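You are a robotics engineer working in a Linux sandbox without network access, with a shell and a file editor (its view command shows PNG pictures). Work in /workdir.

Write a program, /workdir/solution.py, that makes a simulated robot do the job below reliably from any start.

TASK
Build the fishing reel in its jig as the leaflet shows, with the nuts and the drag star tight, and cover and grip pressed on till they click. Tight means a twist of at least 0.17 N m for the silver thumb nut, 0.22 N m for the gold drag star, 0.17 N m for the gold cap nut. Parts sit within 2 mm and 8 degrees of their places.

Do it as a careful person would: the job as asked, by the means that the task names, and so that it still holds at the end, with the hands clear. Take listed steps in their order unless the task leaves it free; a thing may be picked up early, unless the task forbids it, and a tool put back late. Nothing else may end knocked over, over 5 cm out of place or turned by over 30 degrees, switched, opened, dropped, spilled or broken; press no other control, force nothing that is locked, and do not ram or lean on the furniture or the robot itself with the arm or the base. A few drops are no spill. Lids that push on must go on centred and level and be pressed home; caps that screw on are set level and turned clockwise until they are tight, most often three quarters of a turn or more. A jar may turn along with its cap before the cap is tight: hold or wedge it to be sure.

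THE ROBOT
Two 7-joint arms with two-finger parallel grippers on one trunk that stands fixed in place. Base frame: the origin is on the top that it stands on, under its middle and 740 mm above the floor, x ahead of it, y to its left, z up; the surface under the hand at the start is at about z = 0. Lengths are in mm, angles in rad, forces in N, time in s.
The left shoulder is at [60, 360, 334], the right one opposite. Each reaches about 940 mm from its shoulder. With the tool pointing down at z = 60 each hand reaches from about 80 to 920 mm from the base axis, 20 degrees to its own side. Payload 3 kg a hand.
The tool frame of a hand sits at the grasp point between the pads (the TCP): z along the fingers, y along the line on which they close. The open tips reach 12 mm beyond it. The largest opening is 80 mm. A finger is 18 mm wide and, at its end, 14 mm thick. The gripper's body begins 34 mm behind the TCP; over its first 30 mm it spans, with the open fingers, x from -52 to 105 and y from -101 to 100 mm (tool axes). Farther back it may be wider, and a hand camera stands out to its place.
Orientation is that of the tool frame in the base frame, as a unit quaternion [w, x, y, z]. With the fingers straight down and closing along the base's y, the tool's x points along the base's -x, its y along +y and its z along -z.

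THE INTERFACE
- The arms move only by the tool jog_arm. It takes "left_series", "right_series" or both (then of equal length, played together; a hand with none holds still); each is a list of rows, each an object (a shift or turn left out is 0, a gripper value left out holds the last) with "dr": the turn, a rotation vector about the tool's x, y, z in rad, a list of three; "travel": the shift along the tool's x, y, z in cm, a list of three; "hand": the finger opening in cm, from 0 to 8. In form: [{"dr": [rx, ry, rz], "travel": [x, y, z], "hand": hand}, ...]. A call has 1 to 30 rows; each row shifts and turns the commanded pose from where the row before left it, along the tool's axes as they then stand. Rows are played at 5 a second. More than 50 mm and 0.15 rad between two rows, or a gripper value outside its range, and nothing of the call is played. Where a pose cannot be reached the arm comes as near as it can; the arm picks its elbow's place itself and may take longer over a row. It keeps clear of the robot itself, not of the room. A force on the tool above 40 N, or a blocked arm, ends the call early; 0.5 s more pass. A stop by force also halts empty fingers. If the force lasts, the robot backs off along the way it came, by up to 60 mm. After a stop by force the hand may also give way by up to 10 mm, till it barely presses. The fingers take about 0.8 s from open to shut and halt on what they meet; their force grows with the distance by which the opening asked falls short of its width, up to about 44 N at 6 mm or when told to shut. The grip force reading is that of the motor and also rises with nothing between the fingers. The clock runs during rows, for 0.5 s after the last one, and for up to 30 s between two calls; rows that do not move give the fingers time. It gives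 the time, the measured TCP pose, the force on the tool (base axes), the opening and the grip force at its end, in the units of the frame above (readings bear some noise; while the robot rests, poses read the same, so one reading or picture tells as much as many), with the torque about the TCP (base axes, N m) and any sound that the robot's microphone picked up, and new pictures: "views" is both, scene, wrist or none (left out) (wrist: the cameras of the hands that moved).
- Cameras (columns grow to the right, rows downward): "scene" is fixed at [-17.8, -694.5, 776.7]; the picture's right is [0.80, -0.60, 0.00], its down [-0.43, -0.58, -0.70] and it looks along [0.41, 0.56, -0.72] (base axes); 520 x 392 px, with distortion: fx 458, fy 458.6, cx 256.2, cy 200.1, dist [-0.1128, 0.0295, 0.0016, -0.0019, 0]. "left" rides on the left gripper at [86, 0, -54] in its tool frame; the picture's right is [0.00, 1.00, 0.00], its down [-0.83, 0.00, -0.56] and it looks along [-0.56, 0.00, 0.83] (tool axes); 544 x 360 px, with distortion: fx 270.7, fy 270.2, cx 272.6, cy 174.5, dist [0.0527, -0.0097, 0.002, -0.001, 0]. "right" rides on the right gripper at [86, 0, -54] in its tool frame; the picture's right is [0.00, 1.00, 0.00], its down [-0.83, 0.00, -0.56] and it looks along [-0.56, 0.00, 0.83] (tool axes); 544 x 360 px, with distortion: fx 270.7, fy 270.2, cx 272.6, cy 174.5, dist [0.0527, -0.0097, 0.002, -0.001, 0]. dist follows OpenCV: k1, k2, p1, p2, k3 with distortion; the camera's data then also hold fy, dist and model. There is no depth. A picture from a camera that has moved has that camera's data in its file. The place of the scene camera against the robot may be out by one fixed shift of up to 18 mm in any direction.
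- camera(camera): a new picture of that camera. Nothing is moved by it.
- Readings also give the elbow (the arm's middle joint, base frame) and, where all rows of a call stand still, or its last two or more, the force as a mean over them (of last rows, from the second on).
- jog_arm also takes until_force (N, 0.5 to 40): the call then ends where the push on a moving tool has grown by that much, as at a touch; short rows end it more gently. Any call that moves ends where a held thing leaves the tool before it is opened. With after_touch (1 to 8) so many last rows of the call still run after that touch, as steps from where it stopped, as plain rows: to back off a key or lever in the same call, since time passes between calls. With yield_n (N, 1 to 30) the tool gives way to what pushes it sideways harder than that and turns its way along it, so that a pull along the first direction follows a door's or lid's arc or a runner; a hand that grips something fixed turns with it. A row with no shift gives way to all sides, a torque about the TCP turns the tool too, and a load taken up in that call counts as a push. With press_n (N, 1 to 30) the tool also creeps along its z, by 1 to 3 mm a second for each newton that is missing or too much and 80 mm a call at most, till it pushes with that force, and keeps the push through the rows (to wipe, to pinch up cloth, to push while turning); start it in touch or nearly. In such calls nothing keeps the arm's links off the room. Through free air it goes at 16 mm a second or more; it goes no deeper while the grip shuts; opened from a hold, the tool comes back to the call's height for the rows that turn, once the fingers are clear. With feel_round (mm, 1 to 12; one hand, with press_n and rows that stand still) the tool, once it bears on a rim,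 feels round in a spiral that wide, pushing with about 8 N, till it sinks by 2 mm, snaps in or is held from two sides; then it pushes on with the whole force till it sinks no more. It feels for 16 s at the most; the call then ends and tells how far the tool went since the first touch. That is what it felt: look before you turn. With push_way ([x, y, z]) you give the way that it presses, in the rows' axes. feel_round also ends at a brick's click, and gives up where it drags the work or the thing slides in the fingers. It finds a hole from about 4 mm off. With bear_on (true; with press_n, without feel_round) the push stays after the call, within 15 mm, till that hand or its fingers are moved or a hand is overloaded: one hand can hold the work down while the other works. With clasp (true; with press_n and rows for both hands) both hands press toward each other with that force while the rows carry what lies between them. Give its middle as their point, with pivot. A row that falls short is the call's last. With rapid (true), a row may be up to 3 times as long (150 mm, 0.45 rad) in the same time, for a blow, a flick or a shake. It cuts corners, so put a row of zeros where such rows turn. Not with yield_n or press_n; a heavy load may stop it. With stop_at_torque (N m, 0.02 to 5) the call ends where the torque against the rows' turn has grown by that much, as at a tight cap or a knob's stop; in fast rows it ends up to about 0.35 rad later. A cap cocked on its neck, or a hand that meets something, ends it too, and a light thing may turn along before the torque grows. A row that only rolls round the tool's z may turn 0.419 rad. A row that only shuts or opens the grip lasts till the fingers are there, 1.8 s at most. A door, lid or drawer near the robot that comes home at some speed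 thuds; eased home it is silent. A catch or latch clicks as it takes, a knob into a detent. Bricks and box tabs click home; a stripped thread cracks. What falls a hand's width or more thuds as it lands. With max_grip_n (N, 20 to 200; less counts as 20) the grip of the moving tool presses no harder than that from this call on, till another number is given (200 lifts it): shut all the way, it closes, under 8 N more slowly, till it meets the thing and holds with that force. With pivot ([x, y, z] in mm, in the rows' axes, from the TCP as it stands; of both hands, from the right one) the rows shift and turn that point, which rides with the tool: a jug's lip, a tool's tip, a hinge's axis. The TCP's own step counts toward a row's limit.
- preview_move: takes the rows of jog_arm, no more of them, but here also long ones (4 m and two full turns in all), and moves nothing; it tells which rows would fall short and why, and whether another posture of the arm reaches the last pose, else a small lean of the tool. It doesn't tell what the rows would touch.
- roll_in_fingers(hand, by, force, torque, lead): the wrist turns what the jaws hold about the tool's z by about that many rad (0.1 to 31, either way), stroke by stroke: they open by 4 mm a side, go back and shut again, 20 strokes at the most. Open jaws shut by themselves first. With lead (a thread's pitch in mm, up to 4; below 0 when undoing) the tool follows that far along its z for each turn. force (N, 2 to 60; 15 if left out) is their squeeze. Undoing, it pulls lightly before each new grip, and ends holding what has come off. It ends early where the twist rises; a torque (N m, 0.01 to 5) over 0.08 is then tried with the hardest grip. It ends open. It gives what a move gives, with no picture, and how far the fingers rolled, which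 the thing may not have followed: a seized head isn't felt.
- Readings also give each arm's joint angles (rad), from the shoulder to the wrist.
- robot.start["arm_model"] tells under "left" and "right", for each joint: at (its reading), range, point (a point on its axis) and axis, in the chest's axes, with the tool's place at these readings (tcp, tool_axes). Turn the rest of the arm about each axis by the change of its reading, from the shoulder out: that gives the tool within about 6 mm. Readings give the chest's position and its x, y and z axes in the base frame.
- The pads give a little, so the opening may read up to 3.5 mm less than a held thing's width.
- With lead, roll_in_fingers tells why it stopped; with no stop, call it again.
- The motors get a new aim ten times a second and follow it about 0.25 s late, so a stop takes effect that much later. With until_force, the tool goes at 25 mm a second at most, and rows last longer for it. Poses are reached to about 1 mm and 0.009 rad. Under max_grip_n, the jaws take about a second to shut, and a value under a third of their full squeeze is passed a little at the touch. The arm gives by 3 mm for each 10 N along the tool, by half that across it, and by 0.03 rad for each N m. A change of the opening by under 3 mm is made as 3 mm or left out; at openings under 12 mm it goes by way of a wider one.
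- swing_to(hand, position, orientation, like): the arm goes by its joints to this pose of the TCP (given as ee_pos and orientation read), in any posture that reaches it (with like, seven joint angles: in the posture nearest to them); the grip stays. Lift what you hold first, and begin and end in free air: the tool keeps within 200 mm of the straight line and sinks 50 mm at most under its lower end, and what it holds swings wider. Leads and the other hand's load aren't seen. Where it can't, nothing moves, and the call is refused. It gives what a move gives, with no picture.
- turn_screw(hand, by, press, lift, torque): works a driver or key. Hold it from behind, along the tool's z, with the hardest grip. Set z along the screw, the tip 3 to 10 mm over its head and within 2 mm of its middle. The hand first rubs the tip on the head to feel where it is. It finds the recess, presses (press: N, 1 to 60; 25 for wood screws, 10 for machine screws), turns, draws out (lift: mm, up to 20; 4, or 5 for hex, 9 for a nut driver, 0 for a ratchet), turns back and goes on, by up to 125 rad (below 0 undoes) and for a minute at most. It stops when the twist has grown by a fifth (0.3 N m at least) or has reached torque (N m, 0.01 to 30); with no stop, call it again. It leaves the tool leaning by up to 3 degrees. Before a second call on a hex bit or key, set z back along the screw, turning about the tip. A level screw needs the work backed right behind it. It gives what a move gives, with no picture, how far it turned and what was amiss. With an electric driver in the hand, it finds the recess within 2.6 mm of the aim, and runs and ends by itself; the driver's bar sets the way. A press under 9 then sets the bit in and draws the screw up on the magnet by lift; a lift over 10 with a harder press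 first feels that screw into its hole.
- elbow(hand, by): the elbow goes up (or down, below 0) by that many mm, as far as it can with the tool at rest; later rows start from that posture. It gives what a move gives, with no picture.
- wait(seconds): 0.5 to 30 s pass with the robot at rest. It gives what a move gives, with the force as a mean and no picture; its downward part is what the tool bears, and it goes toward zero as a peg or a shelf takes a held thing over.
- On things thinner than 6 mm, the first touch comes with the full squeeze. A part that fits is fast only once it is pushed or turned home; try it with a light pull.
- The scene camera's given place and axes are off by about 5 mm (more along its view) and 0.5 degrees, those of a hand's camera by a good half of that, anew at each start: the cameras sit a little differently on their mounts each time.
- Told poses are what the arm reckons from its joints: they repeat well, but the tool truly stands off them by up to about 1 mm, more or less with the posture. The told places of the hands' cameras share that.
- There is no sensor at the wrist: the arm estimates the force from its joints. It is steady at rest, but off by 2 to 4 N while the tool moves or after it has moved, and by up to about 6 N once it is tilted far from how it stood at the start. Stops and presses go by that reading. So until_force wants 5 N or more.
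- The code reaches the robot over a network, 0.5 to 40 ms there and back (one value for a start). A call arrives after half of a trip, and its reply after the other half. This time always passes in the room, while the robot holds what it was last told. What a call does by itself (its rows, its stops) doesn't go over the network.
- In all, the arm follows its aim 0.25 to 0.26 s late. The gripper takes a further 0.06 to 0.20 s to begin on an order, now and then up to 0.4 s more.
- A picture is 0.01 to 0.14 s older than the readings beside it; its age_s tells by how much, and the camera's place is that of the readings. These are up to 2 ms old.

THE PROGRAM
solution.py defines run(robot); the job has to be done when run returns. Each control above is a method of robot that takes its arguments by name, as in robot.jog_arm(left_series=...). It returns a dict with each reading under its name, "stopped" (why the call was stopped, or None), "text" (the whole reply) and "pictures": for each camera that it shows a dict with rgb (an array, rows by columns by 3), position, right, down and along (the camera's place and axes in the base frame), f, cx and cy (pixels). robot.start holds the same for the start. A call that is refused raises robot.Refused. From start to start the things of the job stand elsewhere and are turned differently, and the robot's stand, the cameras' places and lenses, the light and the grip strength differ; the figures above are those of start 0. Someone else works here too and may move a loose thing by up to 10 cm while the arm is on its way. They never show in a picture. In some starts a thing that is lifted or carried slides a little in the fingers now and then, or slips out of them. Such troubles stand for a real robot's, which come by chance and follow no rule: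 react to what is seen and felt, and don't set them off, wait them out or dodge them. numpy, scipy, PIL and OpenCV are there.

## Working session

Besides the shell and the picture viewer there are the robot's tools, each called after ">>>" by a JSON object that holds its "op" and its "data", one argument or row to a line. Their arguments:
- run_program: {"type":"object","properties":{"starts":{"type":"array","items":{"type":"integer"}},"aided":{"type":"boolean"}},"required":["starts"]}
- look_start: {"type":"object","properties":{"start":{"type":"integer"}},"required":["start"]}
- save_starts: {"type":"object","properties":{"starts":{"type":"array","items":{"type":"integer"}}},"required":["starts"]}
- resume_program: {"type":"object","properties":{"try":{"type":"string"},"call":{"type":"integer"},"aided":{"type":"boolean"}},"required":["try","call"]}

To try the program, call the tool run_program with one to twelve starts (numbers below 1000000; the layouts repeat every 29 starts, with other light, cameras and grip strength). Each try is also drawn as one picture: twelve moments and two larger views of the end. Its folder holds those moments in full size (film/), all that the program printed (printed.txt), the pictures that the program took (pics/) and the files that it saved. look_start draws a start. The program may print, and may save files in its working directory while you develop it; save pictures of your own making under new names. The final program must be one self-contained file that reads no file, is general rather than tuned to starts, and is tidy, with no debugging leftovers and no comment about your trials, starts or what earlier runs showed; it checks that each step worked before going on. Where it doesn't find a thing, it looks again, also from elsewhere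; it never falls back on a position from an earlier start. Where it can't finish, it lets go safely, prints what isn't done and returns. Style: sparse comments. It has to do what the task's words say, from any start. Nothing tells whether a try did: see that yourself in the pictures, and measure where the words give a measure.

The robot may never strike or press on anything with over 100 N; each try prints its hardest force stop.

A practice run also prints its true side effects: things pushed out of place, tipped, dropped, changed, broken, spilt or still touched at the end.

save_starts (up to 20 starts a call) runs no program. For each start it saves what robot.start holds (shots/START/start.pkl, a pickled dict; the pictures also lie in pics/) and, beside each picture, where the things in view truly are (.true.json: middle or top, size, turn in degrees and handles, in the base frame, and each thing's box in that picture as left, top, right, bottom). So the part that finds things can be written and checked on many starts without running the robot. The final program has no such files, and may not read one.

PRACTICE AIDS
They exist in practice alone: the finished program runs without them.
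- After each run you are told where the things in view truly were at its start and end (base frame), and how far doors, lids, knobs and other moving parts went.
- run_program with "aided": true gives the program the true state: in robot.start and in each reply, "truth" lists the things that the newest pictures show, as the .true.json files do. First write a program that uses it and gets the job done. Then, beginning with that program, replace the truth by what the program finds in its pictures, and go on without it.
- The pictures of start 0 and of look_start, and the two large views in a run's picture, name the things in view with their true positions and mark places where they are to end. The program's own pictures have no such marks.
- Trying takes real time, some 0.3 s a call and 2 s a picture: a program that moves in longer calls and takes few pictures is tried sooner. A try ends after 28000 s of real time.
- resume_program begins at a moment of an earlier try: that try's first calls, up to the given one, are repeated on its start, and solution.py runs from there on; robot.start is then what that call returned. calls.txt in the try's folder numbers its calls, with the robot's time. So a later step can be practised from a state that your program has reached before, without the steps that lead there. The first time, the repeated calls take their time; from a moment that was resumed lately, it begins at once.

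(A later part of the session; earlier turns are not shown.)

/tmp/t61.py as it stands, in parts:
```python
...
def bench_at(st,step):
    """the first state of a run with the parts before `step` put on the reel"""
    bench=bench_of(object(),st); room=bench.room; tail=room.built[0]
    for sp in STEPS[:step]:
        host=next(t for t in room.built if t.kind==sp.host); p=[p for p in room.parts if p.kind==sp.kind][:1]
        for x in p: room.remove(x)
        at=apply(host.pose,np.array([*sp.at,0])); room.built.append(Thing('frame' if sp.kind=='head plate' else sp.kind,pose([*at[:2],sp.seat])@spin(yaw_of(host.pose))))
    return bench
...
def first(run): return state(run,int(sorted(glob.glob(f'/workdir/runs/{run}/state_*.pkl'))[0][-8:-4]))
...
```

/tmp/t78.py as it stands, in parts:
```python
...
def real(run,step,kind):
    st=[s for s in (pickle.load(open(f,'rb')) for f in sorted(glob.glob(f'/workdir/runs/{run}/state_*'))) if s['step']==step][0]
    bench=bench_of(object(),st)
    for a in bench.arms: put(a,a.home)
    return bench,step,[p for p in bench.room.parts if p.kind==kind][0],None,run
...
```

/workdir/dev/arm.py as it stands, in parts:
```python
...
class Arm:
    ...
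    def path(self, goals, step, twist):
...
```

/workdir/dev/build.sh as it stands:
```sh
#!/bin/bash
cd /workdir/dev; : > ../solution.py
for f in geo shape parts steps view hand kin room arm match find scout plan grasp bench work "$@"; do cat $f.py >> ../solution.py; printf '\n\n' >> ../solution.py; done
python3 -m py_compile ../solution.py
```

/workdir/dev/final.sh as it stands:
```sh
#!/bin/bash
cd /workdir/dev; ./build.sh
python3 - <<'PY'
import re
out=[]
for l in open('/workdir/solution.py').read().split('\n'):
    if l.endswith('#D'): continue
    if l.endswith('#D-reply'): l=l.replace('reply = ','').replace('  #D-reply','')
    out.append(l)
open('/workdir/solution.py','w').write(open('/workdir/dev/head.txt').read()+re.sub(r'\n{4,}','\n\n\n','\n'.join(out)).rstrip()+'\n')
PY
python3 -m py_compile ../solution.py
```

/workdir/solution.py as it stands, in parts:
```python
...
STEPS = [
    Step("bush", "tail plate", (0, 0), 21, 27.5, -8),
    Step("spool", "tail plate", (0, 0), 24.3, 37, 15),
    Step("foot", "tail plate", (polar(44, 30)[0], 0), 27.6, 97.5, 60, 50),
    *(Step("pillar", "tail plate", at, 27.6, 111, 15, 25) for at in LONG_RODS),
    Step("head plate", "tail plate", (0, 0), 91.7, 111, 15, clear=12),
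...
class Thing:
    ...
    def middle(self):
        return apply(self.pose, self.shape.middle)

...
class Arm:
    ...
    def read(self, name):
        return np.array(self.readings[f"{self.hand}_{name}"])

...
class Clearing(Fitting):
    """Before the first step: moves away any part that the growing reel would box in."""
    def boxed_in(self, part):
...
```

```bash
cd /workdir/dev; ./final.sh; python3 /tmp/lint.py; cp ../solution.py final_v3.py; mkdir -p old/ctx13; cp *.py old/ctx13/
diff final_v2.py final_v3.py | grep '^>' | cut -c1-150
```

```text
unused globals ['run']
unused attrs set()
never loaded ['run']
unused local likelier {'row'}
unused func run
max line 140 9
>         room = np.minimum(room, (np.linalg.norm(moving[:, :, None] - far, axis=3) - size[:, None] - far_radii).min(2) - 18)
>     def postures(self, goals, swivels):
> def breed(score, places, centre, spread):
>     """Improve many of the places side by side, each from its own neighbours."""
>     scores = score(places)
>     for count, scale in zip(np.geomspace(300, 38, 8).astype(int), np.geomspace(1, 0.4, 8)):
>         best = np.argsort(-scores)[:count]
>         fresh = jolted(places[best], centre, scale * spread, 12)
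>         places = np.concatenate([places[best, None], fresh.reshape(-1, 12, 4, 4)], 1)
>         scores = np.c_[scores[best], score(fresh).reshape(-1, 12)]
>         places, scores = places[np.arange(len(best)), scores.argmax(1)], scores.max(1)
>     return places
> 
> 
> FLAT, TRIALS = np.array([1, 1, 0, 0, 0, 0.01]), 4000
>     return fit > (0.15 if faint else {"pinion": 0.2, "grip": 0.2, "foot": 0.27}.get(part.kind, 0.35)) and shown > 0.4
>     """Random resting places that put a point of the body on a pixel of its material; any extra ones lean more."""
>     downs[::2] = usual
>     leans = RANDOM.normal(size=(count, 3)) * [1, 1, 0] * RANDOM.choice([0, 0.25], (count, 1))
>     leans[TRIALS:] = RANDOM.normal(size=(count - TRIALS, 3)) * [0.5, 0.5, 0]
> def merit(kind, places, views, room, hope=0.0):
>     return (evidence + (hope - doubt) * most) / (shown + 0.7)
> def candidates(kind, views, room, near, effort, known):
>     places = np.vstack([guesses(shape, usual_down(kind), views, room, effort * TRIALS, DECK * aloft(near)), *known])
>     spread = np.repeat([2 + shape.radius / 12, 0.25], 3)
>     if effort > 1 and not aloft(near):
>         places = np.vstack([places, breed(lambda p: merit(kind, p, views, room, 0.6), places, shape.middle, spread)])
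>     for _ in range(1 + min(effort, 3) if kind in LARGE else 6):
>         own, fits = [view for view in views if view.frames(middles[scores.argmax()], shape.radius)], []
> def find_parts(kinds, views, room, near=None, effort=1, known=()):
>     found = [thing for kind in set(kinds) for thing in candidates(kind, views, room, near, effort, known)]
>         todo, risen = (flat[:, 2, 2] < -0.4) & (stretch < 900), shifted(flat, Z * rise)
>         for swivels in [(0.0, 0.6, -0.6, 1.2, -1.2)] + [(swivel,) for swivel in (0.35, -0.35, 0.6, -0.6) if arm.daring]:
>             q[todo], cost[todo] = arm.postures(flat[todo], swivels)
>             todo &= np.isfinite(cost) | (len(swivels) == 1)
>             for turning in range(1 + bool(roll)):
>                 ok = todo & np.isfinite(cost)
>                 if ok.any():
>                     there, slack = arm.chain.rolled(q[ok], roll) if turning else arm.chain.solve(risen[ok], q[ok], rounds=16)
>                     fine = (slack > 0.05 + 0.25 * turning) & (arm.link_room(there, arm.other.home) > 2)
>                     cost[ok] += np.where(fine, 4 * np.maximum(0, 0.25 - slack), np.inf)
>             todo &= np.isinf(cost)
>             middle = RANDOM.uniform([-5, 0, site.low], [5, 0, site.high + 5]) if self.arms[0].daring else Z * site.high
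>             rough = [side @ pose(middle, turn(Y * deg(slant)) @ DOWN) for side in sides]
>         for effort in (1, 3, 3) if views else ():
>                 for part in find_parts(kinds, views, self.room, effort=effort) if kinds else ():
>         for part in find_parts([kind], views, self.room, top, 3) if views else ():
>         for found in find_parts([part.kind], views, self.room, part.middle, known=[part.pose[None]]) if views else ():
>                 if self.advance():
>                 print(f"Trying again: {cause}.")
>     def advance(self):
>         """Do what is due next; whether the step is then done."""
>         if self.left_at is not None:
>             return self.verify()
>         self.fetch()
>         return False
> 
> class Clearing(Fitting):
>     """Before the first step: moves away any part that the growing reel would box in."""
> 
>     def boxed_in(self, part):
>         room, due = self.room, max(k for k, step in enumerate(STEPS) if step.kind == part.kind)
>         if not due or np.linalg.norm((part.middle - room.jig.middle)[:2]) > 200:
>             return False
>         parts, built = room.parts, room.built
>         room.parts = [part]
>         room.built = built + [Thing(step.kind, room.jig.pose @ pose([*step.at, step.seat])) for step in STEPS[:due]]
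>         plan = self.rest_plan(part)
>         room.parts, room.built = parts, built
>         return not plan
> 
>     def complete(self):
>         self.boxed = [part for part in self.room.parts if self.boxed_in(part)] * 5
>         super().complete()
> 
>     def advance(self):
>         self.boxed = [part for part in self.boxed if part in self.room.parts]
>         if not self.boxed:
>             return True
>         part = self.boxed.pop()
>         views = self.bench.inspect(part)
>         plan = views and self.rest_plan(part)
>         if not plan:
>             raise Cramped(f"the {part.kind} cannot be taken hold of")
>         self.pick(part, plan, views)
>         self.set_down(plan.arm)
>         self.boxed = [other for other in self.boxed if other is not part]
>         return False
> 
> 
>         Clearing(todo[0], bench).complete()
```

```bash
cd /workdir/dev; ./build.sh devlib devrun; cp ../solution.py /tmp/devsol.py; ./final.sh; sed -i "s#/workdir/solution.py#/tmp/devsol.py#" /tmp/t61.py; cat > /tmp/t142.py <<'EOF'
exec(open('/tmp/t61.py').read().split("if __name__")[0])
runs={}
for f in sorted(glob.glob('/workdir/runs/0[23]*_start*/state_*.pkl')):
    r=f.split('/')[3]
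    if int(r[:3])>=27 and r[:3]!='036': runs.setdefault(int(r.split('start')[1])%29,set()).add(r)
for lay in sorted(runs)[int(sys.argv[1])::2]:
    for r in sorted(runs[lay])[::-1]:
        st=first(r)
        if st['step']==0: break
    bench=bench_at(st,0); room=bench.room; c=Clearing(STEPS[0],bench); t0=time.process_time()
    print(lay,r,room.jig.middle.round(),[(p.kind,p.middle.round()) for p in list(room.parts) if c.boxed_in(p)],round(time.process_time()-t0),flush=True)
EOF
(python3 /tmp/t142.py 0 > /tmp/o1.txt 2>&1 &  python3 /tmp/t142.py 1 > /tmp/o2.txt 2>&1; wait); cat /tmp/o1.txt /tmp/o2.txt
```

```text
0 037_start58 [285.   1.  55.] [] 8
2 037_start60 [285.   0.  55.] [] 77
4 032_start33 [285.  -0.  55.] [] 52
6 032_start35 [285. 100.  55.] [] 27
8 035_start66 [286.  50.  55.] [] 25
10 032_start39 [285. 100.  55.] [] 84
12 034_start41 [285. 100.  55.] [] 17
14 034_start72 [285.  99.  55.] [] 150
16 035_start74 [285. 100.  55.] [] 89
18 034_start47 [285.  50.  55.] [] 26
1 037_start59 [285.   0.  55.] [] 50
3 035_start32 [285.   1.  55.] [] 20
5 035_start63 [285.  -0.  55.] [] 24
7 035_start36 [285.   0.  55.] [] 27
9 037_start67 [285.  50.  55.] [] 33
11 037_start69 [284. 100.  55.] [] 16
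13 037_start71 [235. 100.  55.] [] 116
15 035_start44 [285.   1.  55.] [] 52
17 037_start75 [285.   1.  55.] [] 25
```

>>> {"op": "run_program", "data": {
  "starts": [82,55,49,48,51]
}}

```text
start 82: the program ran to its end; ended at 2384 s after 1451 calls; force stops 0; side effects: none; picture: runs/042_start82/film.png
truly, at the start (base frame, mm): green braid spool middle [463.0, 502.0, 46.0], turned -131.0 degrees; reel foot middle [364.0, 615.0, 13.0], turned -134.0 degrees; frame pillar middle [233.0, 410.0, 42.0], turned -90.0 degrees; frame pillar middle [233.0, 355.0, 42.0], turned -90.0 degrees; reel head plate middle [320.0, 289.0, 48.0], turned 178.0 degrees; brass main gear middle [182.0, -39.0, 11.0], turned 114.0 degrees; black drag washer middle [300.0, 10.0, 19.0], turned -90.0 degrees; steel drag washer middle [300.0, -60.0, 20.0], turned -90.0 degrees; black drag washer middle [300.0, -130.0, 19.0], turned -90.0 degrees; flanged drag sleeve middle [138.0, 102.0, 9.0], turned -29.0 degrees; crank arm middle [157.0, -216.0, 15.0], turned 45.0 degrees; silver thumb nut middle [160.0, 259.0, 7.0], turned -55.0 degrees; black gear cover middle [369.0, 176.0, 13.0], turned 6.0 degrees; gold drag star middle [500.0, -196.0, 6.0], turned -130.0 degrees; gold cap nut middle [236.0, -144.0, 17.0], turned 116.0 degrees; black crank grip middle [289.0, -319.0, 16.0], turned 162.0 degrees
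truly, at the end (base frame, mm): green braid spool middle [235.0, 149.0, 70.0], turned 76.0 degrees; reel foot middle [280.0, 151.0, 60.0], turned 93.0 degrees; reel head plate middle [235.0, 149.0, 129.0], turned -87.0 degrees; crank arm middle [233.0, 150.0, 166.0], turned -86.0 degrees; silver thumb nut middle [222.0, 107.0, 109.0], turned 129.0 degrees; silver thumb nut middle [218.0, 190.0, 109.0], turned -104.0 degrees; black gear cover middle [217.0, 149.0, 114.0], turned -86.0 degrees; gold drag star middle [211.0, 147.0, 143.0], turned -49.0 degrees; gold cap nut middle [210.0, 148.0, 166.0], turned -72.0 degrees; black crank grip middle [271.0, 152.0, 175.0], turned -90.0 degrees
Trying again: the nut seems to have been moved.
The reel is built.

start 55: the program ran to its end; ended at 2085 s after 1315 calls; force stops 0; side effects: none; picture: runs/042_start55/film.png
truly, at the start (base frame, mm): brass spool bush middle [418.0, 102.0, 8.0], turned -173.0 degrees; green braid spool middle [356.0, 499.0, 46.0], turned -91.0 degrees; reel foot middle [272.0, 460.0, 25.0], turned -112.0 degrees; frame pillar middle [291.0, 302.0, 42.0], turned -91.0 degrees; frame pillar middle [290.0, 247.0, 42.0], turned -91.0 degrees; reel head plate middle [389.0, 311.0, 48.0], turned 37.0 degrees; steel pinion middle [382.0, 110.0, 6.0], turned 12.0 degrees; brass main gear middle [417.0, -123.0, 15.0], turned 178.0 degrees; black drag washer middle [350.0, -90.0, 19.0], turned -90.0 degrees; steel drag washer middle [350.0, -160.0, 20.0], turned -90.0 degrees; black drag washer middle [350.0, -230.0, 19.0], turned -90.0 degrees; flanged drag sleeve middle [211.0, -180.0, 9.0], turned 3.0 degrees; crank arm middle [285.0, -366.0, 25.0], turned -86.0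 degrees; silver thumb nut middle [348.0, 418.0, 17.0], turned 154.0 degrees; silver thumb nut middle [232.0, 269.0, 7.0], turned -123.0 degrees; black gear cover middle [559.0, -216.0, 13.0], turned -89.0 degrees
truly, at the end (base frame, mm): green braid spool middle [285.0, 51.0, 70.0], turned -71.0 degrees; reel foot middle [330.0, 49.0, 60.0], turned -93.0 degrees; frame pillar middle [268.0, 10.0, 60.0], turned -44.0 degrees; reel head plate middle [285.0, 51.0, 129.0], turned -93.0 degrees; crank arm middle [283.0, 51.0, 166.0], turned -93.0 degrees; silver thumb nut middle [268.0, 10.0, 109.0], turned -49.0 degrees; silver thumb nut middle [272.0, 93.0, 109.0], turned -156.0 degrees; black gear cover middle [267.0, 52.0, 114.0], turned -92.0 degrees; gold drag star middle [258.0, 52.0, 143.0], turned -155.0 degrees; gold cap nut middle [260.0, 52.0, 166.0], turned -165.0 degrees; black crank grip middle [321.0, 49.0, 175.0], turned 33.0 degrees
Trying again: the foot seems to have been moved.
Trying again: the pinion was moved.
Trying again: the right arm has no free way.
The reel is built.

start 49: the program ran to its end; ended at 2518 s after 1580 calls; force stops 0; side effects: none; picture: runs/042_start49/film.png
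truly, at the start (base frame, mm): green braid spool middle [402.0, 572.0, 46.0], turned 102.0 degrees; reel foot middle [215.0, 369.0, 13.0], turned -79.0 degrees; frame pillar middle [290.0, 364.0, 42.0], turned -89.0 degrees; frame pillar middle [291.0, 309.0, 42.0], turned -89.0 degrees; brass main gear middle [244.0, -320.0, 13.0], turned 122.0 degrees; steel drag washer middle [350.0, -110.0, 20.0], turned -90.0 degrees; black drag washer middle [350.0, -180.0, 19.0], turned -90.0 degrees; flanged drag sleeve middle [434.0, -298.0, 19.0], turned 1.0 degrees; crank arm middle [381.0, -153.0, 25.0], turned -3.0 degrees; gold cap nut middle [297.0, -250.0, 17.0], turned 135.0 degrees; black crank grip middle [541.0, -251.0, 16.0], turned -111.0 degrees; leaflet middle [589.0, 100.0, 133.0], turned -90.0 degrees; parts board middle [362.0, 371.0, 17.0], turned -89.0 degrees; parts board middle [355.0, -165.0, 11.0], turned -90.0 degrees
truly, at the end (base frame, mm): green braid spool middle [285.0, 101.0, 70.0], turned -40.0 degrees; reel foot middle [329.0, 99.0, 60.0], turned -92.0 degrees; frame pillar middle [268.0, 60.0, 60.0], turned -54.0 degrees; reel head plate middle [285.0, 101.0, 129.0], turned -93.0 degrees; flanged drag sleeve middle [261.0, 102.0, 128.0], turned -105.0 degrees; crank arm middle [283.0, 102.0, 166.0], turned -92.0 degrees; silver thumb nut middle [268.0, 60.0, 109.0], turned -107.0 degrees; black gear cover middle [267.0, 102.0, 114.0], turned -92.0 degrees; gold drag star middle [260.0, 104.0, 143.0], turned 92.0 degrees; gold cap nut middle [260.0, 102.0, 166.0], turned 16.0 degrees; black crank grip middle [322.0, 100.0, 175.0], turned -61.0 degrees
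Trying again: the foot slipped out.
Trying again: the cover slipped out.
Trying again: the crank slipped out.
The reel is built.

start 48: the program ran to its end; ended at 2027 s after 1282 calls; force stops 0; side effects: none; picture: runs/042_start48/film.png
truly, at the start (base frame, mm): brass spool bush middle [344.0, 486.0, 18.0], turned 43.0 degrees; green braid spool middle [518.0, 433.0, 46.0], turned 64.0 degrees; reel foot middle [331.0, 579.0, 13.0], turned 95.0 degrees; frame pillar middle [289.0, 357.0, 42.0], turned -92.0 degrees; frame pillar middle [288.0, 302.0, 42.0], turned -92.0 degrees; reel head plate middle [395.0, 298.0, 48.0], turned -175.0 degrees; brass main gear middle [173.0, -193.0, 5.0], turned -147.0 degrees; black drag washer middle [350.0, -40.0, 19.0], turned -90.0 degrees; steel drag washer middle [350.0, -110.0, 20.0], turned -90.0 degrees; black drag washer middle [350.0, -180.0, 19.0], turned -90.0 degrees; flanged drag sleeve middle [258.0, -36.0, 19.0], turned -9.0 degrees; crank arm middle [429.0, -72.0, 25.0], turned -92.0 degrees; silver thumb nut middle [183.0, 286.0, 7.0], turned 172.0 degrees; silver thumb nut middle [450.0, 62.0, 7.0], turned -24.0 degrees; black gear cover middle [428.0, 129.0, 13.0], turned -122.0 degrees; gold drag star middle [522.0, -253.0, 6.0], turned 142.0 degrees
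truly, at the end (base frame, mm): green braid spool middle [285.0, 99.0, 70.0], turned -32.0 degrees; reel foot middle [329.0, 102.0, 60.0], turned 93.0 degrees; frame pillar middle [272.0, 57.0, 60.0], turned -47.0 degrees; reel head plate middle [285.0, 99.0, 129.0], turned -87.0 degrees; flanged drag sleeve middle [260.0, 97.0, 128.0], turned 51.0 degrees; crank arm middle [283.0, 99.0, 166.0], turned -87.0 degrees; silver thumb nut middle [268.0, 140.0, 109.0], turned 114.0 degrees; silver thumb nut middle [272.0, 57.0, 109.0], turned -94.0 degrees; black gear cover middle [267.0, 98.0, 114.0], turned -86.0 degrees; gold drag star middle [259.0, 100.0, 143.0], turned 97.0 degrees; gold cap nut middle [260.0, 98.0, 166.0], turned 122.0 degrees; black crank grip middle [321.0, 101.0, 175.0], turned -178.0 degrees
The reel is built.

start 51: the program ran to its end; ended at 2121 s after 1304 calls; force stops 0; side effects: none; picture: runs/042_start51/film.png
truly, at the start (base frame, mm): brass spool bush middle [460.0, 377.0, 18.0], turned -126.0 degrees; green braid spool middle [201.0, 403.0, 46.0], turned -131.0 degrees; reel foot middle [384.0, 194.0, 23.0], turned 76.0 degrees; frame pillar middle [285.0, 269.0, 42.0], turned -92.0 degrees; frame pillar middle [283.0, 214.0, 42.0], turned -92.0 degrees; reel head plate middle [415.0, 30.0, 38.0], turned 104.0 degrees; steel pinion middle [282.0, -187.0, 16.0], turned -143.0 degrees; brass main gear middle [545.0, -207.0, 5.0], turned 33.0 degrees; black drag washer middle [350.0, -140.0, 19.0], turned -90.0 degrees; steel drag washer middle [350.0, -210.0, 20.0], turned -90.0 degrees; black drag washer middle [350.0, -280.0, 19.0], turned -90.0 degrees; flanged drag sleeve middle [445.0, -96.0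, 15.0], turned -153.0 degrees; crank arm middle [394.0, -424.0, 25.0], turned -109.0 degrees; silver thumb nut middle [196.0, 245.0, 7.0], turned 78.0 degrees; silver thumb nut middle [367.0, 474.0, 7.0], turned -110.0 degrees; black gear cover middle [225.0, -95.0, 17.0], turned 95.0 degrees
truly, at the end (base frame, mm): green braid spool middle [284.0, -1.0, 70.0], turned -111.0 degrees; reel foot middle [329.0, 1.0, 60.0], turned 94.0 degrees; frame pillar middle [272.0, -43.0, 60.0], turned 163.0 degrees; frame pillar middle [268.0, 39.0, 60.0], turned -106.0 degrees; reel head plate middle [285.0, -1.0, 129.0], turned -87.0 degrees; flanged drag sleeve middle [259.0, -3.0, 128.0], turned -33.0 degrees; crank arm middle [283.0, -1.0, 166.0], turned -87.0 degrees; silver thumb nut middle [268.0, 39.0, 109.0], turned 58.0 degrees; silver thumb nut middle [272.0, -43.0, 109.0], turned 47.0 degrees; black gear cover middle [267.0, -2.0, 114.0], turned -85.0 degrees; gold drag star middle [258.0, -2.0, 143.0], turned 157.0 degrees; gold cap nut middle [260.0, -2.0, 166.0], turned -43.0 degrees; black crank grip middle [321.0, 1.0, 175.0], turned 40.0 degrees
Trying again: the pinion seems to have been moved.
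The reel is built.
```

View /workdir/runs/042_start49/film.png

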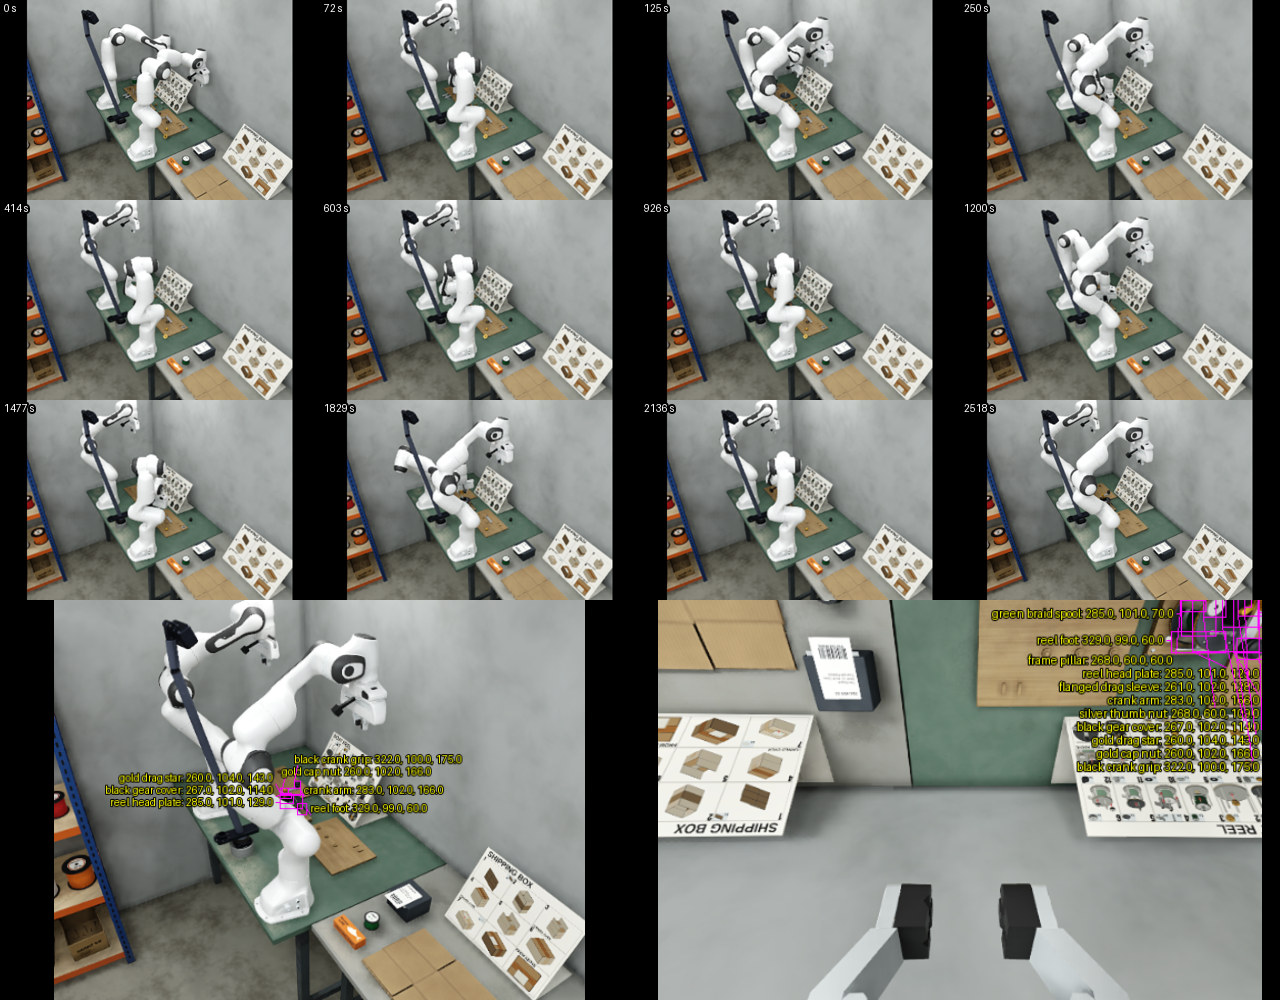

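```bash
cd /workdir; ls runs/042_start49 runs/042_start49/film; grep -n -i "snap\|click\|thud\|crack" runs/042_start*/calls.txt | head -20
```

```text
runs/042_start49:
calls.txt
film
film.png
pics
printed.txt
solution.py

runs/042_start49/film:
00_0s.png
01_72s.png
02_125s.png
03_250s.png
04_414s.png
05_603s.png
06_926s.png
07_1200s.png
08_1477s.png
09_1829s.png
10_2136s.png
11_2518s.png
```

```bash
cd /workdir; cat > /tmp/last.py <<'EOF'
import sys,glob,os,cv2,numpy as np
rows=[]
for d in sorted(glob.glob(f'/workdir/runs/{sys.argv[1]}_start*')):
    F=sorted(glob.glob(d+'/pics/*.png'),key=lambda f:int(os.path.basename(f).split('_')[0]))[-4:]
    ims=[cv2.imread(f)[70:330,122:422].copy() for f in F]; cv2.putText(ims[0],d.split('_')[-1],(4,16),0,.6,(0,255,255),2); rows.append(np.hstack(ims))
cv2.imwrite('/tmp/m.png',np.vstack(rows))
EOF
python3 /tmp/last.py 042
```

```text
(no output)
```

View /tmp/m.png

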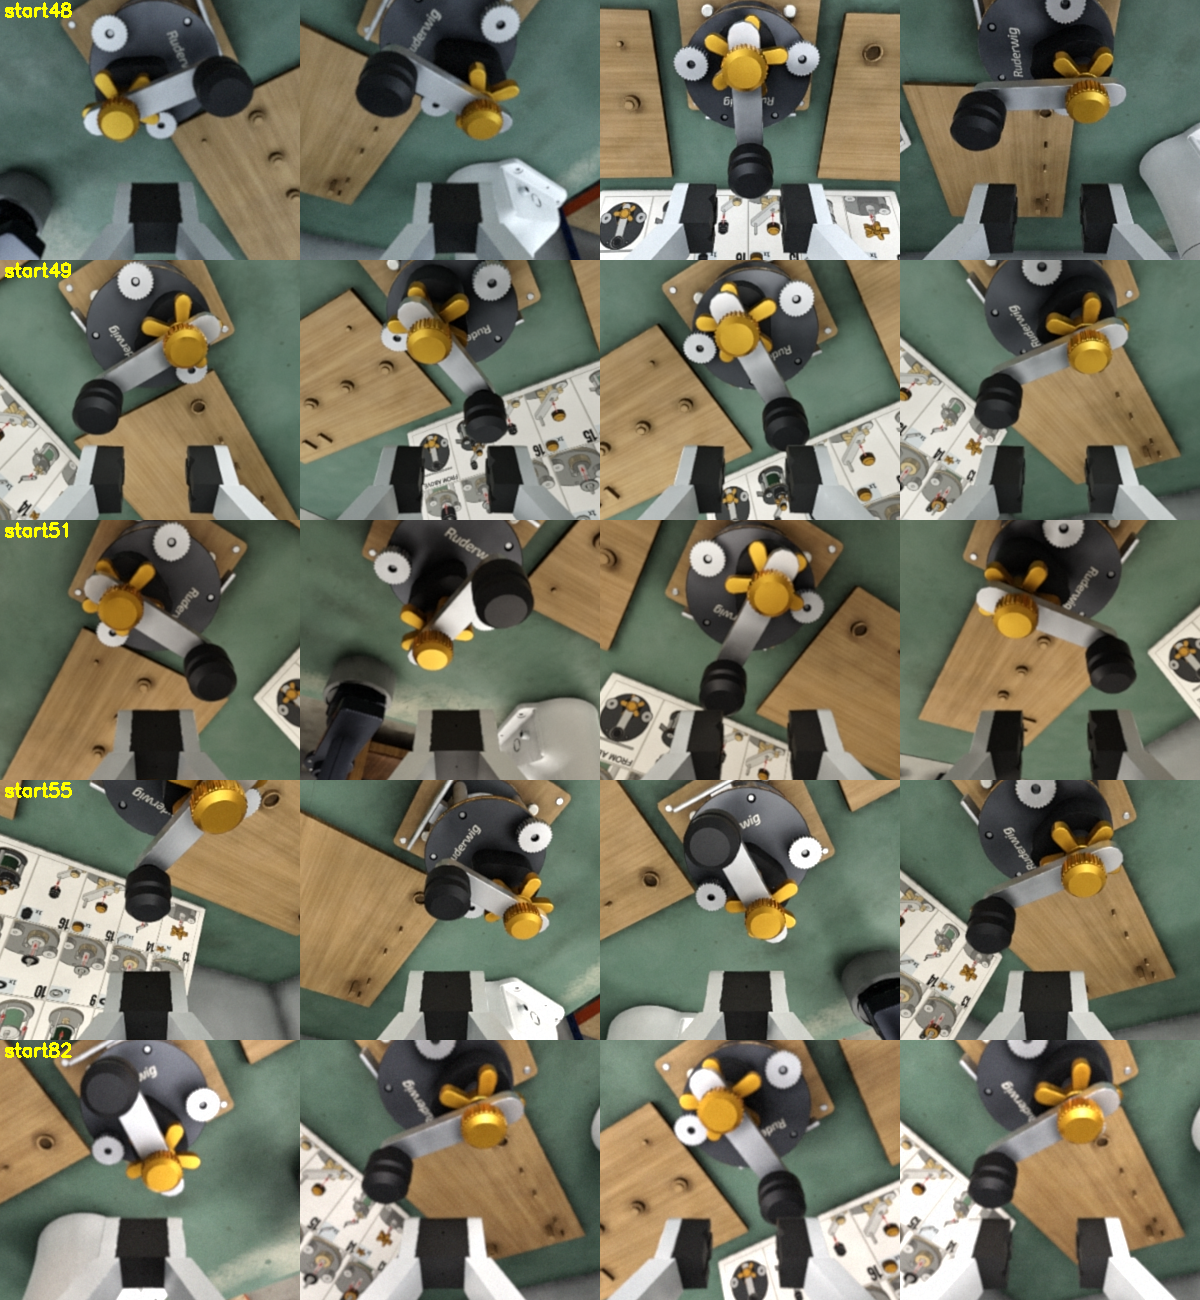

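>>> {"op": "run_program", "data": {
  "starts": [100,92,96,103,87]
}}

```text
start 100: the program ran to its end; ended at 2636 s after 1618 calls; force stops 0; side effects: none; picture: runs/043_start100/film.png
truly, at the start (base frame, mm): brass spool bush middle [416.0, 466.0, 18.0], turned 173.0 degrees; green braid spool middle [135.0, 467.0, 46.0], turned -31.0 degrees; reel foot middle [117.0, 208.0, 13.0], turned -163.0 degrees; frame pillar middle [239.0, 364.0, 42.0], turned -90.0 degrees; frame pillar middle [239.0, 309.0, 42.0], turned -90.0 degrees; reel head plate middle [363.0, 77.0, 38.0], turned 87.0 degrees; steel pinion middle [321.0, -390.0, 6.0], turned -150.0 degrees; brass main gear middle [267.0, -380.0, 5.0], turned 79.0 degrees; black drag washer middle [300.0, -40.0, 19.0], turned -90.0 degrees; steel drag washer middle [300.0, -110.0, 20.0], turned -90.0 degrees; black drag washer middle [300.0, -180.0, 19.0], turned -90.0 degrees; flanged drag sleeve middle [411.0, -280.0, 19.0], turned 26.0 degrees; crank arm middle [220.0, 10.0, 15.0], turned 98.0 degrees; silver thumb nut middle [457.0, 358.0, 7.0], turned 28.0 degrees; silver thumb nut middle [191.0, 390.0, 9.0], turned 86.0 degrees; black gear cover middle [370.0, -45.0, 23.0], turned -90.0 degrees
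truly, at the end (base frame, mm): green braid spool middle [236.0, 99.0, 70.0], turned -72.0 degrees; reel foot middle [279.0, 101.0, 60.0], turned -87.0 degrees; frame pillar middle [222.0, 57.0, 60.0], turned 142.0 degrees; reel head plate middle [235.0, 99.0, 129.0], turned -87.0 degrees; flanged drag sleeve middle [211.0, 98.0, 128.0], turned 102.0 degrees; crank arm middle [233.0, 99.0, 166.0], turned -87.0 degrees; silver thumb nut middle [222.0, 57.0, 109.0], turned 73.0 degrees; silver thumb nut middle [218.0, 140.0, 109.0], turned -2.0 degrees; black gear cover middle [217.0, 98.0, 114.0], turned -88.0 degrees; gold drag star middle [210.0, 100.0, 143.0], turned 85.0 degrees; gold cap nut middle [210.0, 98.0, 166.0], turned 34.0 degrees; black crank grip middle [272.0, 101.0, 175.0], turned 68.0 degrees
Trying again: the pinion seems to have been moved.
The reel is built.

start 92: the program ran to its end; ended at 2101 s after 1306 calls; force stops 0; side effects: none; picture: runs/043_start92/film.png
truly, at the start (base frame, mm): brass spool bush middle [195.0, 231.0, 8.0], turned 30.0 degrees; green braid spool middle [506.0, 364.0, 46.0], turned 97.0 degrees; frame pillar middle [283.0, 260.0, 42.0], turned -90.0 degrees; frame pillar middle [283.0, 205.0, 42.0], turned -90.0 degrees; reel head plate middle [420.0, 185.0, 48.0], turned -91.0 degrees; steel pinion middle [433.0, -277.0, 16.0], turned 94.0 degrees; brass main gear middle [493.0, -310.0, 5.0], turned -104.0 degrees; black drag washer middle [350.0, -140.0, 19.0], turned -90.0 degrees; steel drag washer middle [350.0, -210.0, 20.0], turned -90.0 degrees; black drag washer middle [350.0, -280.0, 19.0], turned -90.0 degrees; flanged drag sleeve middle [402.0, -433.0, 15.0], turned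 142.0 degrees; crank arm middle [282.0, -413.0, 25.0], turned -48.0 degrees; silver thumb nut middle [237.0, 153.0, 11.0], turned -116.0 degrees; silver thumb nut middle [388.0, 333.0, 17.0], turned -18.0 degrees; black gear cover middle [422.0, 36.0, 13.0], turned 74.0 degrees; gold drag star middle [280.0, -212.0, 16.0], turned 58.0 degrees
truly, at the end (base frame, mm): green braid spool middle [285.0, -1.0, 70.0], turned 82.0 degrees; reel foot middle [329.0, 1.0, 60.0], turned 93.0 degrees; frame pillar middle [268.0, 39.0, 60.0], turned -151.0 degrees; frame pillar middle [272.0, -43.0, 60.0], turned -89.0 degrees; reel head plate middle [285.0, -1.0, 129.0], turned -87.0 degrees; flanged drag sleeve middle [260.0, -2.0, 128.0], turned 81.0 degrees; crank arm middle [283.0, -1.0, 166.0], turned -87.0 degrees; silver thumb nut middle [272.0, -43.0, 109.0], turned 13.0 degrees; silver thumb nut middle [268.0, 40.0, 109.0], turned -138.0 degrees; black gear cover middle [267.0, -2.0, 114.0], turned -87.0 degrees; gold drag star middle [260.0, -4.0, 143.0], turned -92.0 degrees; gold cap nut middle [260.0, -2.0, 166.0], turned 52.0 degrees; black crank grip middle [321.0, 1.0, 175.0], turned -158.0 degrees
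Trying again: the nut seems to have been moved.
The reel is built.

start 96: the program ran to its end; ended at 2562 s after 1527 calls; force stops 0; side effects: none; picture: runs/043_start96/film.png
truly, at the start (base frame, mm): brass spool bush middle [340.0, 385.0, 18.0], turned -21.0 degrees; green braid spool middle [207.0, 366.0, 46.0], turned 134.0 degrees; frame pillar middle [283.0, 310.0, 42.0], turned -90.0 degrees; frame pillar middle [283.0, 255.0, 42.0], turned -90.0 degrees; reel head plate middle [393.0, 177.0, 48.0], turned 104.0 degrees; brass main gear middle [145.0, 78.0, 5.0], turned 13.0 degrees; black drag washer middle [345.0, -82.0, 19.0], turned -88.0 degrees; steel drag washer middle [347.0, -152.0, 20.0], turned -88.0 degrees; black drag washer middle [349.0, -222.0, 19.0], turned -88.0 degrees; flanged drag sleeve middle [202.0, -71.0, 9.0], turned -109.0 degrees; crank arm middle [443.0, -395.0, 9.0], turned 134.0 degrees; silver thumb nut middle [411.0, 76.0, 7.0], turned 148.0 degrees; silver thumb nut middle [396.0, 284.0, 17.0], turned -157.0 degrees; black gear cover middle [278.0, -193.0, 23.0], turned 96.0 degrees; gold drag star middle [428.0, -232.0, 16.0], turned -41.0 degrees; gold cap nut middle [284.0, -356.0, 17.0], turned -138.0 degrees
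truly, at the end (base frame, mm): green braid spool middle [285.0, 49.0, 70.0], turned 144.0 degrees; reel foot middle [329.0, 51.0, 60.0], turned 93.0 degrees; frame pillar middle [272.0, 7.0, 60.0], turned -49.0 degrees; reel head plate middle [285.0, 49.0, 129.0], turned -87.0 degrees; flanged drag sleeve middle [260.0, 48.0, 128.0], turned 49.0 degrees; crank arm middle [283.0, 49.0, 166.0], turned -86.0 degrees; silver thumb nut middle [272.0, 7.0, 109.0], turned 173.0 degrees; silver thumb nut middle [268.0, 90.0, 109.0], turned 116.0 degrees; black gear cover middle [267.0, 48.0, 114.0], turned -87.0 degrees; gold drag star middle [258.0, 48.0, 143.0], turned 161.0 degrees; gold cap nut middle [260.0, 48.0, 166.0], turned 52.0 degrees; black crank grip middle [321.0, 52.0, 175.0], turned 12.0 degrees
Trying again: the foot does not go in.
Trying again: the nut slipped out.
Trying again: the left arm was stopped: stopped (left hand): the held thing left the tool; the commanded pose is now the measured one.
Trying again: the gear slipped out.
Trying again: the cover slipped out.
The reel is built.

start 103: the program ran to its end; ended at 2205 s after 1225 calls; force stops 1, the hardest at 125 N; side effects: none; picture: runs/043_start103/film.png
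truly, at the start (base frame, mm): brass spool bush middle [402.0, 559.0, 8.0], turned 161.0 degrees; green braid spool middle [248.0, 227.0, 54.0], turned -179.0 degrees; frame pillar middle [283.0, 360.0, 42.0], turned -90.0 degrees; frame pillar middle [283.0, 305.0, 42.0], turned -90.0 degrees; reel head plate middle [400.0, 267.0, 48.0], turned -90.0 degrees; brass main gear middle [433.0, -165.0, 15.0], turned -169.0 degrees; black drag washer middle [350.0, -40.0, 19.0], turned -90.0 degrees; steel drag washer middle [350.0, -110.0, 20.0], turned -90.0 degrees; black drag washer middle [350.0, -180.0, 19.0], turned -90.0 degrees; flanged drag sleeve middle [456.0, -48.0, 19.0], turned 1.0 degrees; crank arm middle [316.0, -44.0, 25.0], turned 45.0 degrees; silver thumb nut middle [184.0, 270.0, 7.0], turned 168.0 degrees; silver thumb nut middle [353.0, 542.0, 7.0], turned -84.0 degrees; black gear cover middle [337.0, -332.0, 21.0], turned -51.0 degrees; gold drag star middle [110.0, 13.0, 6.0], turned 85.0 degrees; gold cap nut middle [395.0, 150.0, 7.0], turned 60.0 degrees
truly, at the end (base frame, mm): green braid spool middle [300.0, 112.0, 75.0], turned -137.0 degrees; reel foot middle [336.0, 86.0, 67.0], turned 52.0 degrees; frame pillar middle [265.0, 89.0, 61.0], turned -88.0 degrees; reel head plate middle [295.0, 109.0, 134.0], turned -128.0 degrees; brass main gear middle [433.0, -165.0, 15.0], turned -169.0 degrees; black drag washer middle [350.0, -40.0, 19.0], turned -90.0 degrees; steel drag washer middle [350.0, -110.0, 20.0], turned -90.0 degrees; black drag washer middle [350.0, -180.0, 19.0], turned -90.0 degrees; flanged drag sleeve middle [456.0, -48.0, 19.0], turned 1.0 degrees; crank arm middle [316.0, -44.0, 25.0], turned 45.0 degrees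; silver thumb nut middle [184.0, 270.0, 7.0], turned 168.0 degrees; silver thumb nut middle [311.0, 152.0, 117.0], turned -36.0 degrees; black gear cover middle [337.0, -332.0, 21.0], turned -51.0 degrees; gold drag star middle [110.0, 13.0, 6.0], turned 85.0 degrees; gold cap nut middle [395.0, 150.0, 7.0], turned 60.0 degrees; black crank grip middle [499.0, -147.0, 16.0], turned 167.0 degrees
d not get through: stopped in row 5 (left hand): the arm was blocked (arm near the robot's body); the commanded pose is now the measured one.
Trying again: the left arm did not get through: out of reach.
Trying again: the left arm did not get through: stopped in row 5 (left hand): the arm was blocked (arm near the robot's body); the commanded pose is now the measured one.
Trying again: the left arm did not get through: out of reach.
Trying again: the left arm did not get through: stopped in row 5 (left hand): the arm was blocked (arm near the robot's body); the commanded pose is now the measured one.
Trying again: the left arm did not get through: stopped in row 9 (left hand): the arm was blocked (arm near the robot's body); the commanded pose is now the measured one.
Trying again: the left arm did not get through: stopped in row 9 (left hand): the arm was blocked (arm near the robot's body); the commanded pose is now the measured one.
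Trying again: the left arm did not get through: stopped in row 4 (left hand): the arm was blocked (arm near the robot's body); the commanded pose is now the measured one.
Trying again: the left arm did not get through: out of reach.
Trying again: the left arm did not get through: stopped in row 9 (left hand): the arm was blocked (arm near the robot's body); the commanded pose is now the measured one.
Trying again: the left arm did not get through: out of reach.
Trying again: the left arm did not get through: stopped in row 8 (left hand): the arm was blocked (arm near the robot's body); the commanded pose is now the measured one.
Trying again: the left arm did not get through: stopped in row 5 (left hand): the arm was blocked (arm near the robot's body); the commanded pose is now the measured one.
Trying again: the left arm did not get through: stopped in row 5 (left hand): the arm was blocked (arm near the robot's body); the commanded pose is now the measured one.
Trying again: the left arm did not get through: stopped in row 9 (left hand): the arm was blocked (arm near the robot's body); the commanded pose is now the measured one.
Trying again: the left arm did not get through: stopped in row 8 (left hand): the arm was blocked (arm near the robot's body); the commanded pose is now the measured one.
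Trying again: the left arm did not get through: out of reach.
Stopped: the left arm did not get through: out of reach. Not done: nut, pinion, gear, black washer, steel washer, black washer, sleeve, cover, star, crank, cap, grip.

start 87: the program ran to its end; ended at 2411 s after 1508 calls; force stops 0; side effects: none; picture: runs/043_start87/film.png
truly, at the start (base frame, mm): brass spool bush middle [210.0, -129.0, 8.0], turned -63.0 degrees; green braid spool middle [347.0, 353.0, 56.0], turned 180.0 degrees; reel foot middle [232.0, 447.0, 13.0], turned 167.0 degrees; frame pillar middle [267.0, 255.0, 42.0], turned -95.0 degrees; frame pillar middle [262.0, 200.0, 42.0], turned -95.0 degrees; reel head plate middle [380.0, 201.0, 48.0], turned 68.0 degrees; steel pinion middle [321.0, -322.0, 16.0], turned 83.0 degrees; brass main gear middle [65.0, -143.0, 5.0], turned -150.0 degrees; black drag washer middle [350.0, -140.0, 19.0], turned -90.0 degrees; steel drag washer middle [350.0, -210.0, 20.0], turned -90.0 degrees; black drag washer middle [350.0, -280.0, 19.0], turned -90.0 degrees; flanged drag sleeve middle [502.0, -337.0, 9.0], turned 18.0 degrees; crank arm middle [421.0, -356.0, 31.0], turned -129.0 degrees; silver thumb nut middle [221.0, 289.0, 9.0], turned 52.0 degrees; silver thumb nut middle [456.0, 398.0, 17.0], turned 108.0 degrees; black gear cover middle [412.0, -252.0, 23.0], turned -164.0 degrees
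truly, at the end (base frame, mm): green braid spool middle [285.0, -1.0, 70.0], turned -23.0 degrees; reel foot middle [329.0, 1.0, 60.0], turned 94.0 degrees; frame pillar middle [268.0, 39.0, 60.0], turned -177.0 degrees; frame pillar middle [272.0, -43.0, 60.0], turned 127.0 degrees; reel head plate middle [285.0, -1.0, 129.0], turned -87.0 degrees; flanged drag sleeve middle [260.0, -3.0, 128.0], turned -8.0 degrees; crank arm middle [283.0, -1.0, 166.0], turned -87.0 degrees; silver thumb nut middle [268.0, 40.0, 109.0], turned 36.0 degrees; silver thumb nut middle [272.0, -43.0, 109.0], turned 26.0 degrees; black gear cover middle [267.0, -2.0, 114.0], turned -87.0 degrees; gold drag star middle [260.0, 0.0, 143.0], turned 85.0 degrees; gold cap nut middle [260.0, -3.0, 166.0], turned 109.0 degrees; black crank grip middle [321.0, 1.0, 175.0], turned -169.0 degrees
Trying again: the pillar seems to have been moved.
Trying again: the pillar slipped out.
Trying again: the pillar slipped out.
Trying again: the pillar slipped out.
The reel is built.
```

```bash
cd /workdir; cut -c1-220 runs/043_start103/printed.txt | head -14; grep -n -i "limit\|block\| N" runs/043_start103/calls.txt | head -8; head -3 runs/043_start103/calls.txt | cut -c1-300; awk '{print $4}' runs/043_start103/calls.txt | sort | uniq -c
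```

```text
Trying again: the left arm has no free way.
Trying again: the left arm did not get through: stopped in row 9 (left hand): the arm was blocked (arm near the robot's body); the commanded pose is now the measured one.
Trying again: the left arm did not get through: stopped in row 8 (left hand): the arm was blocked (arm near the robot's body); the commanded pose is now the measured one.
Trying again: the left arm did not get through: stopped in row 8 (left hand): the arm was blocked (arm near the robot's body); the commanded pose is now the measured one.
Trying again: the left arm did not get through: stopped in row 9 (left hand): the arm was blocked (arm near the robot's body); the commanded pose is now the measured one.
Trying again: the left arm did not get through: out of reach.
Trying again: the left arm did not get through: out of reach.
Trying again: the left arm did not get through: stopped in row 5 (left hand): the arm was blocked (arm near the robot's body); the commanded pose is now the measured one.
Trying again: the left arm did not get through: stopped in row 5 (left hand): the arm was blocked (arm near the robot's body); the commanded pose is now the measured one.
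Trying again: the left arm did not get through: out of reach.
Trying again: the left arm did not get through: stopped in row 5 (left hand): the arm was blocked (arm near the robot's body); the commanded pose is now the measured one.
Trying again: the left arm did not get through: out of reach.
Trying again: the left arm did not get through: stopped in row 5 (left hand): the arm was blocked (arm near the robot's body); the commanded pose is now the measured one.
Trying again: the left arm did not get through: stopped in row 9 (left hand): the arm was blocked (arm near the robot's body); the commanded pose is now the measured one.
1 1.1 s jog_arm
2 2.5 s jog_arm
3 3.5 s swing_to
    199 camera
    257 jog_arm
    695 swing_to
     50 wait
```

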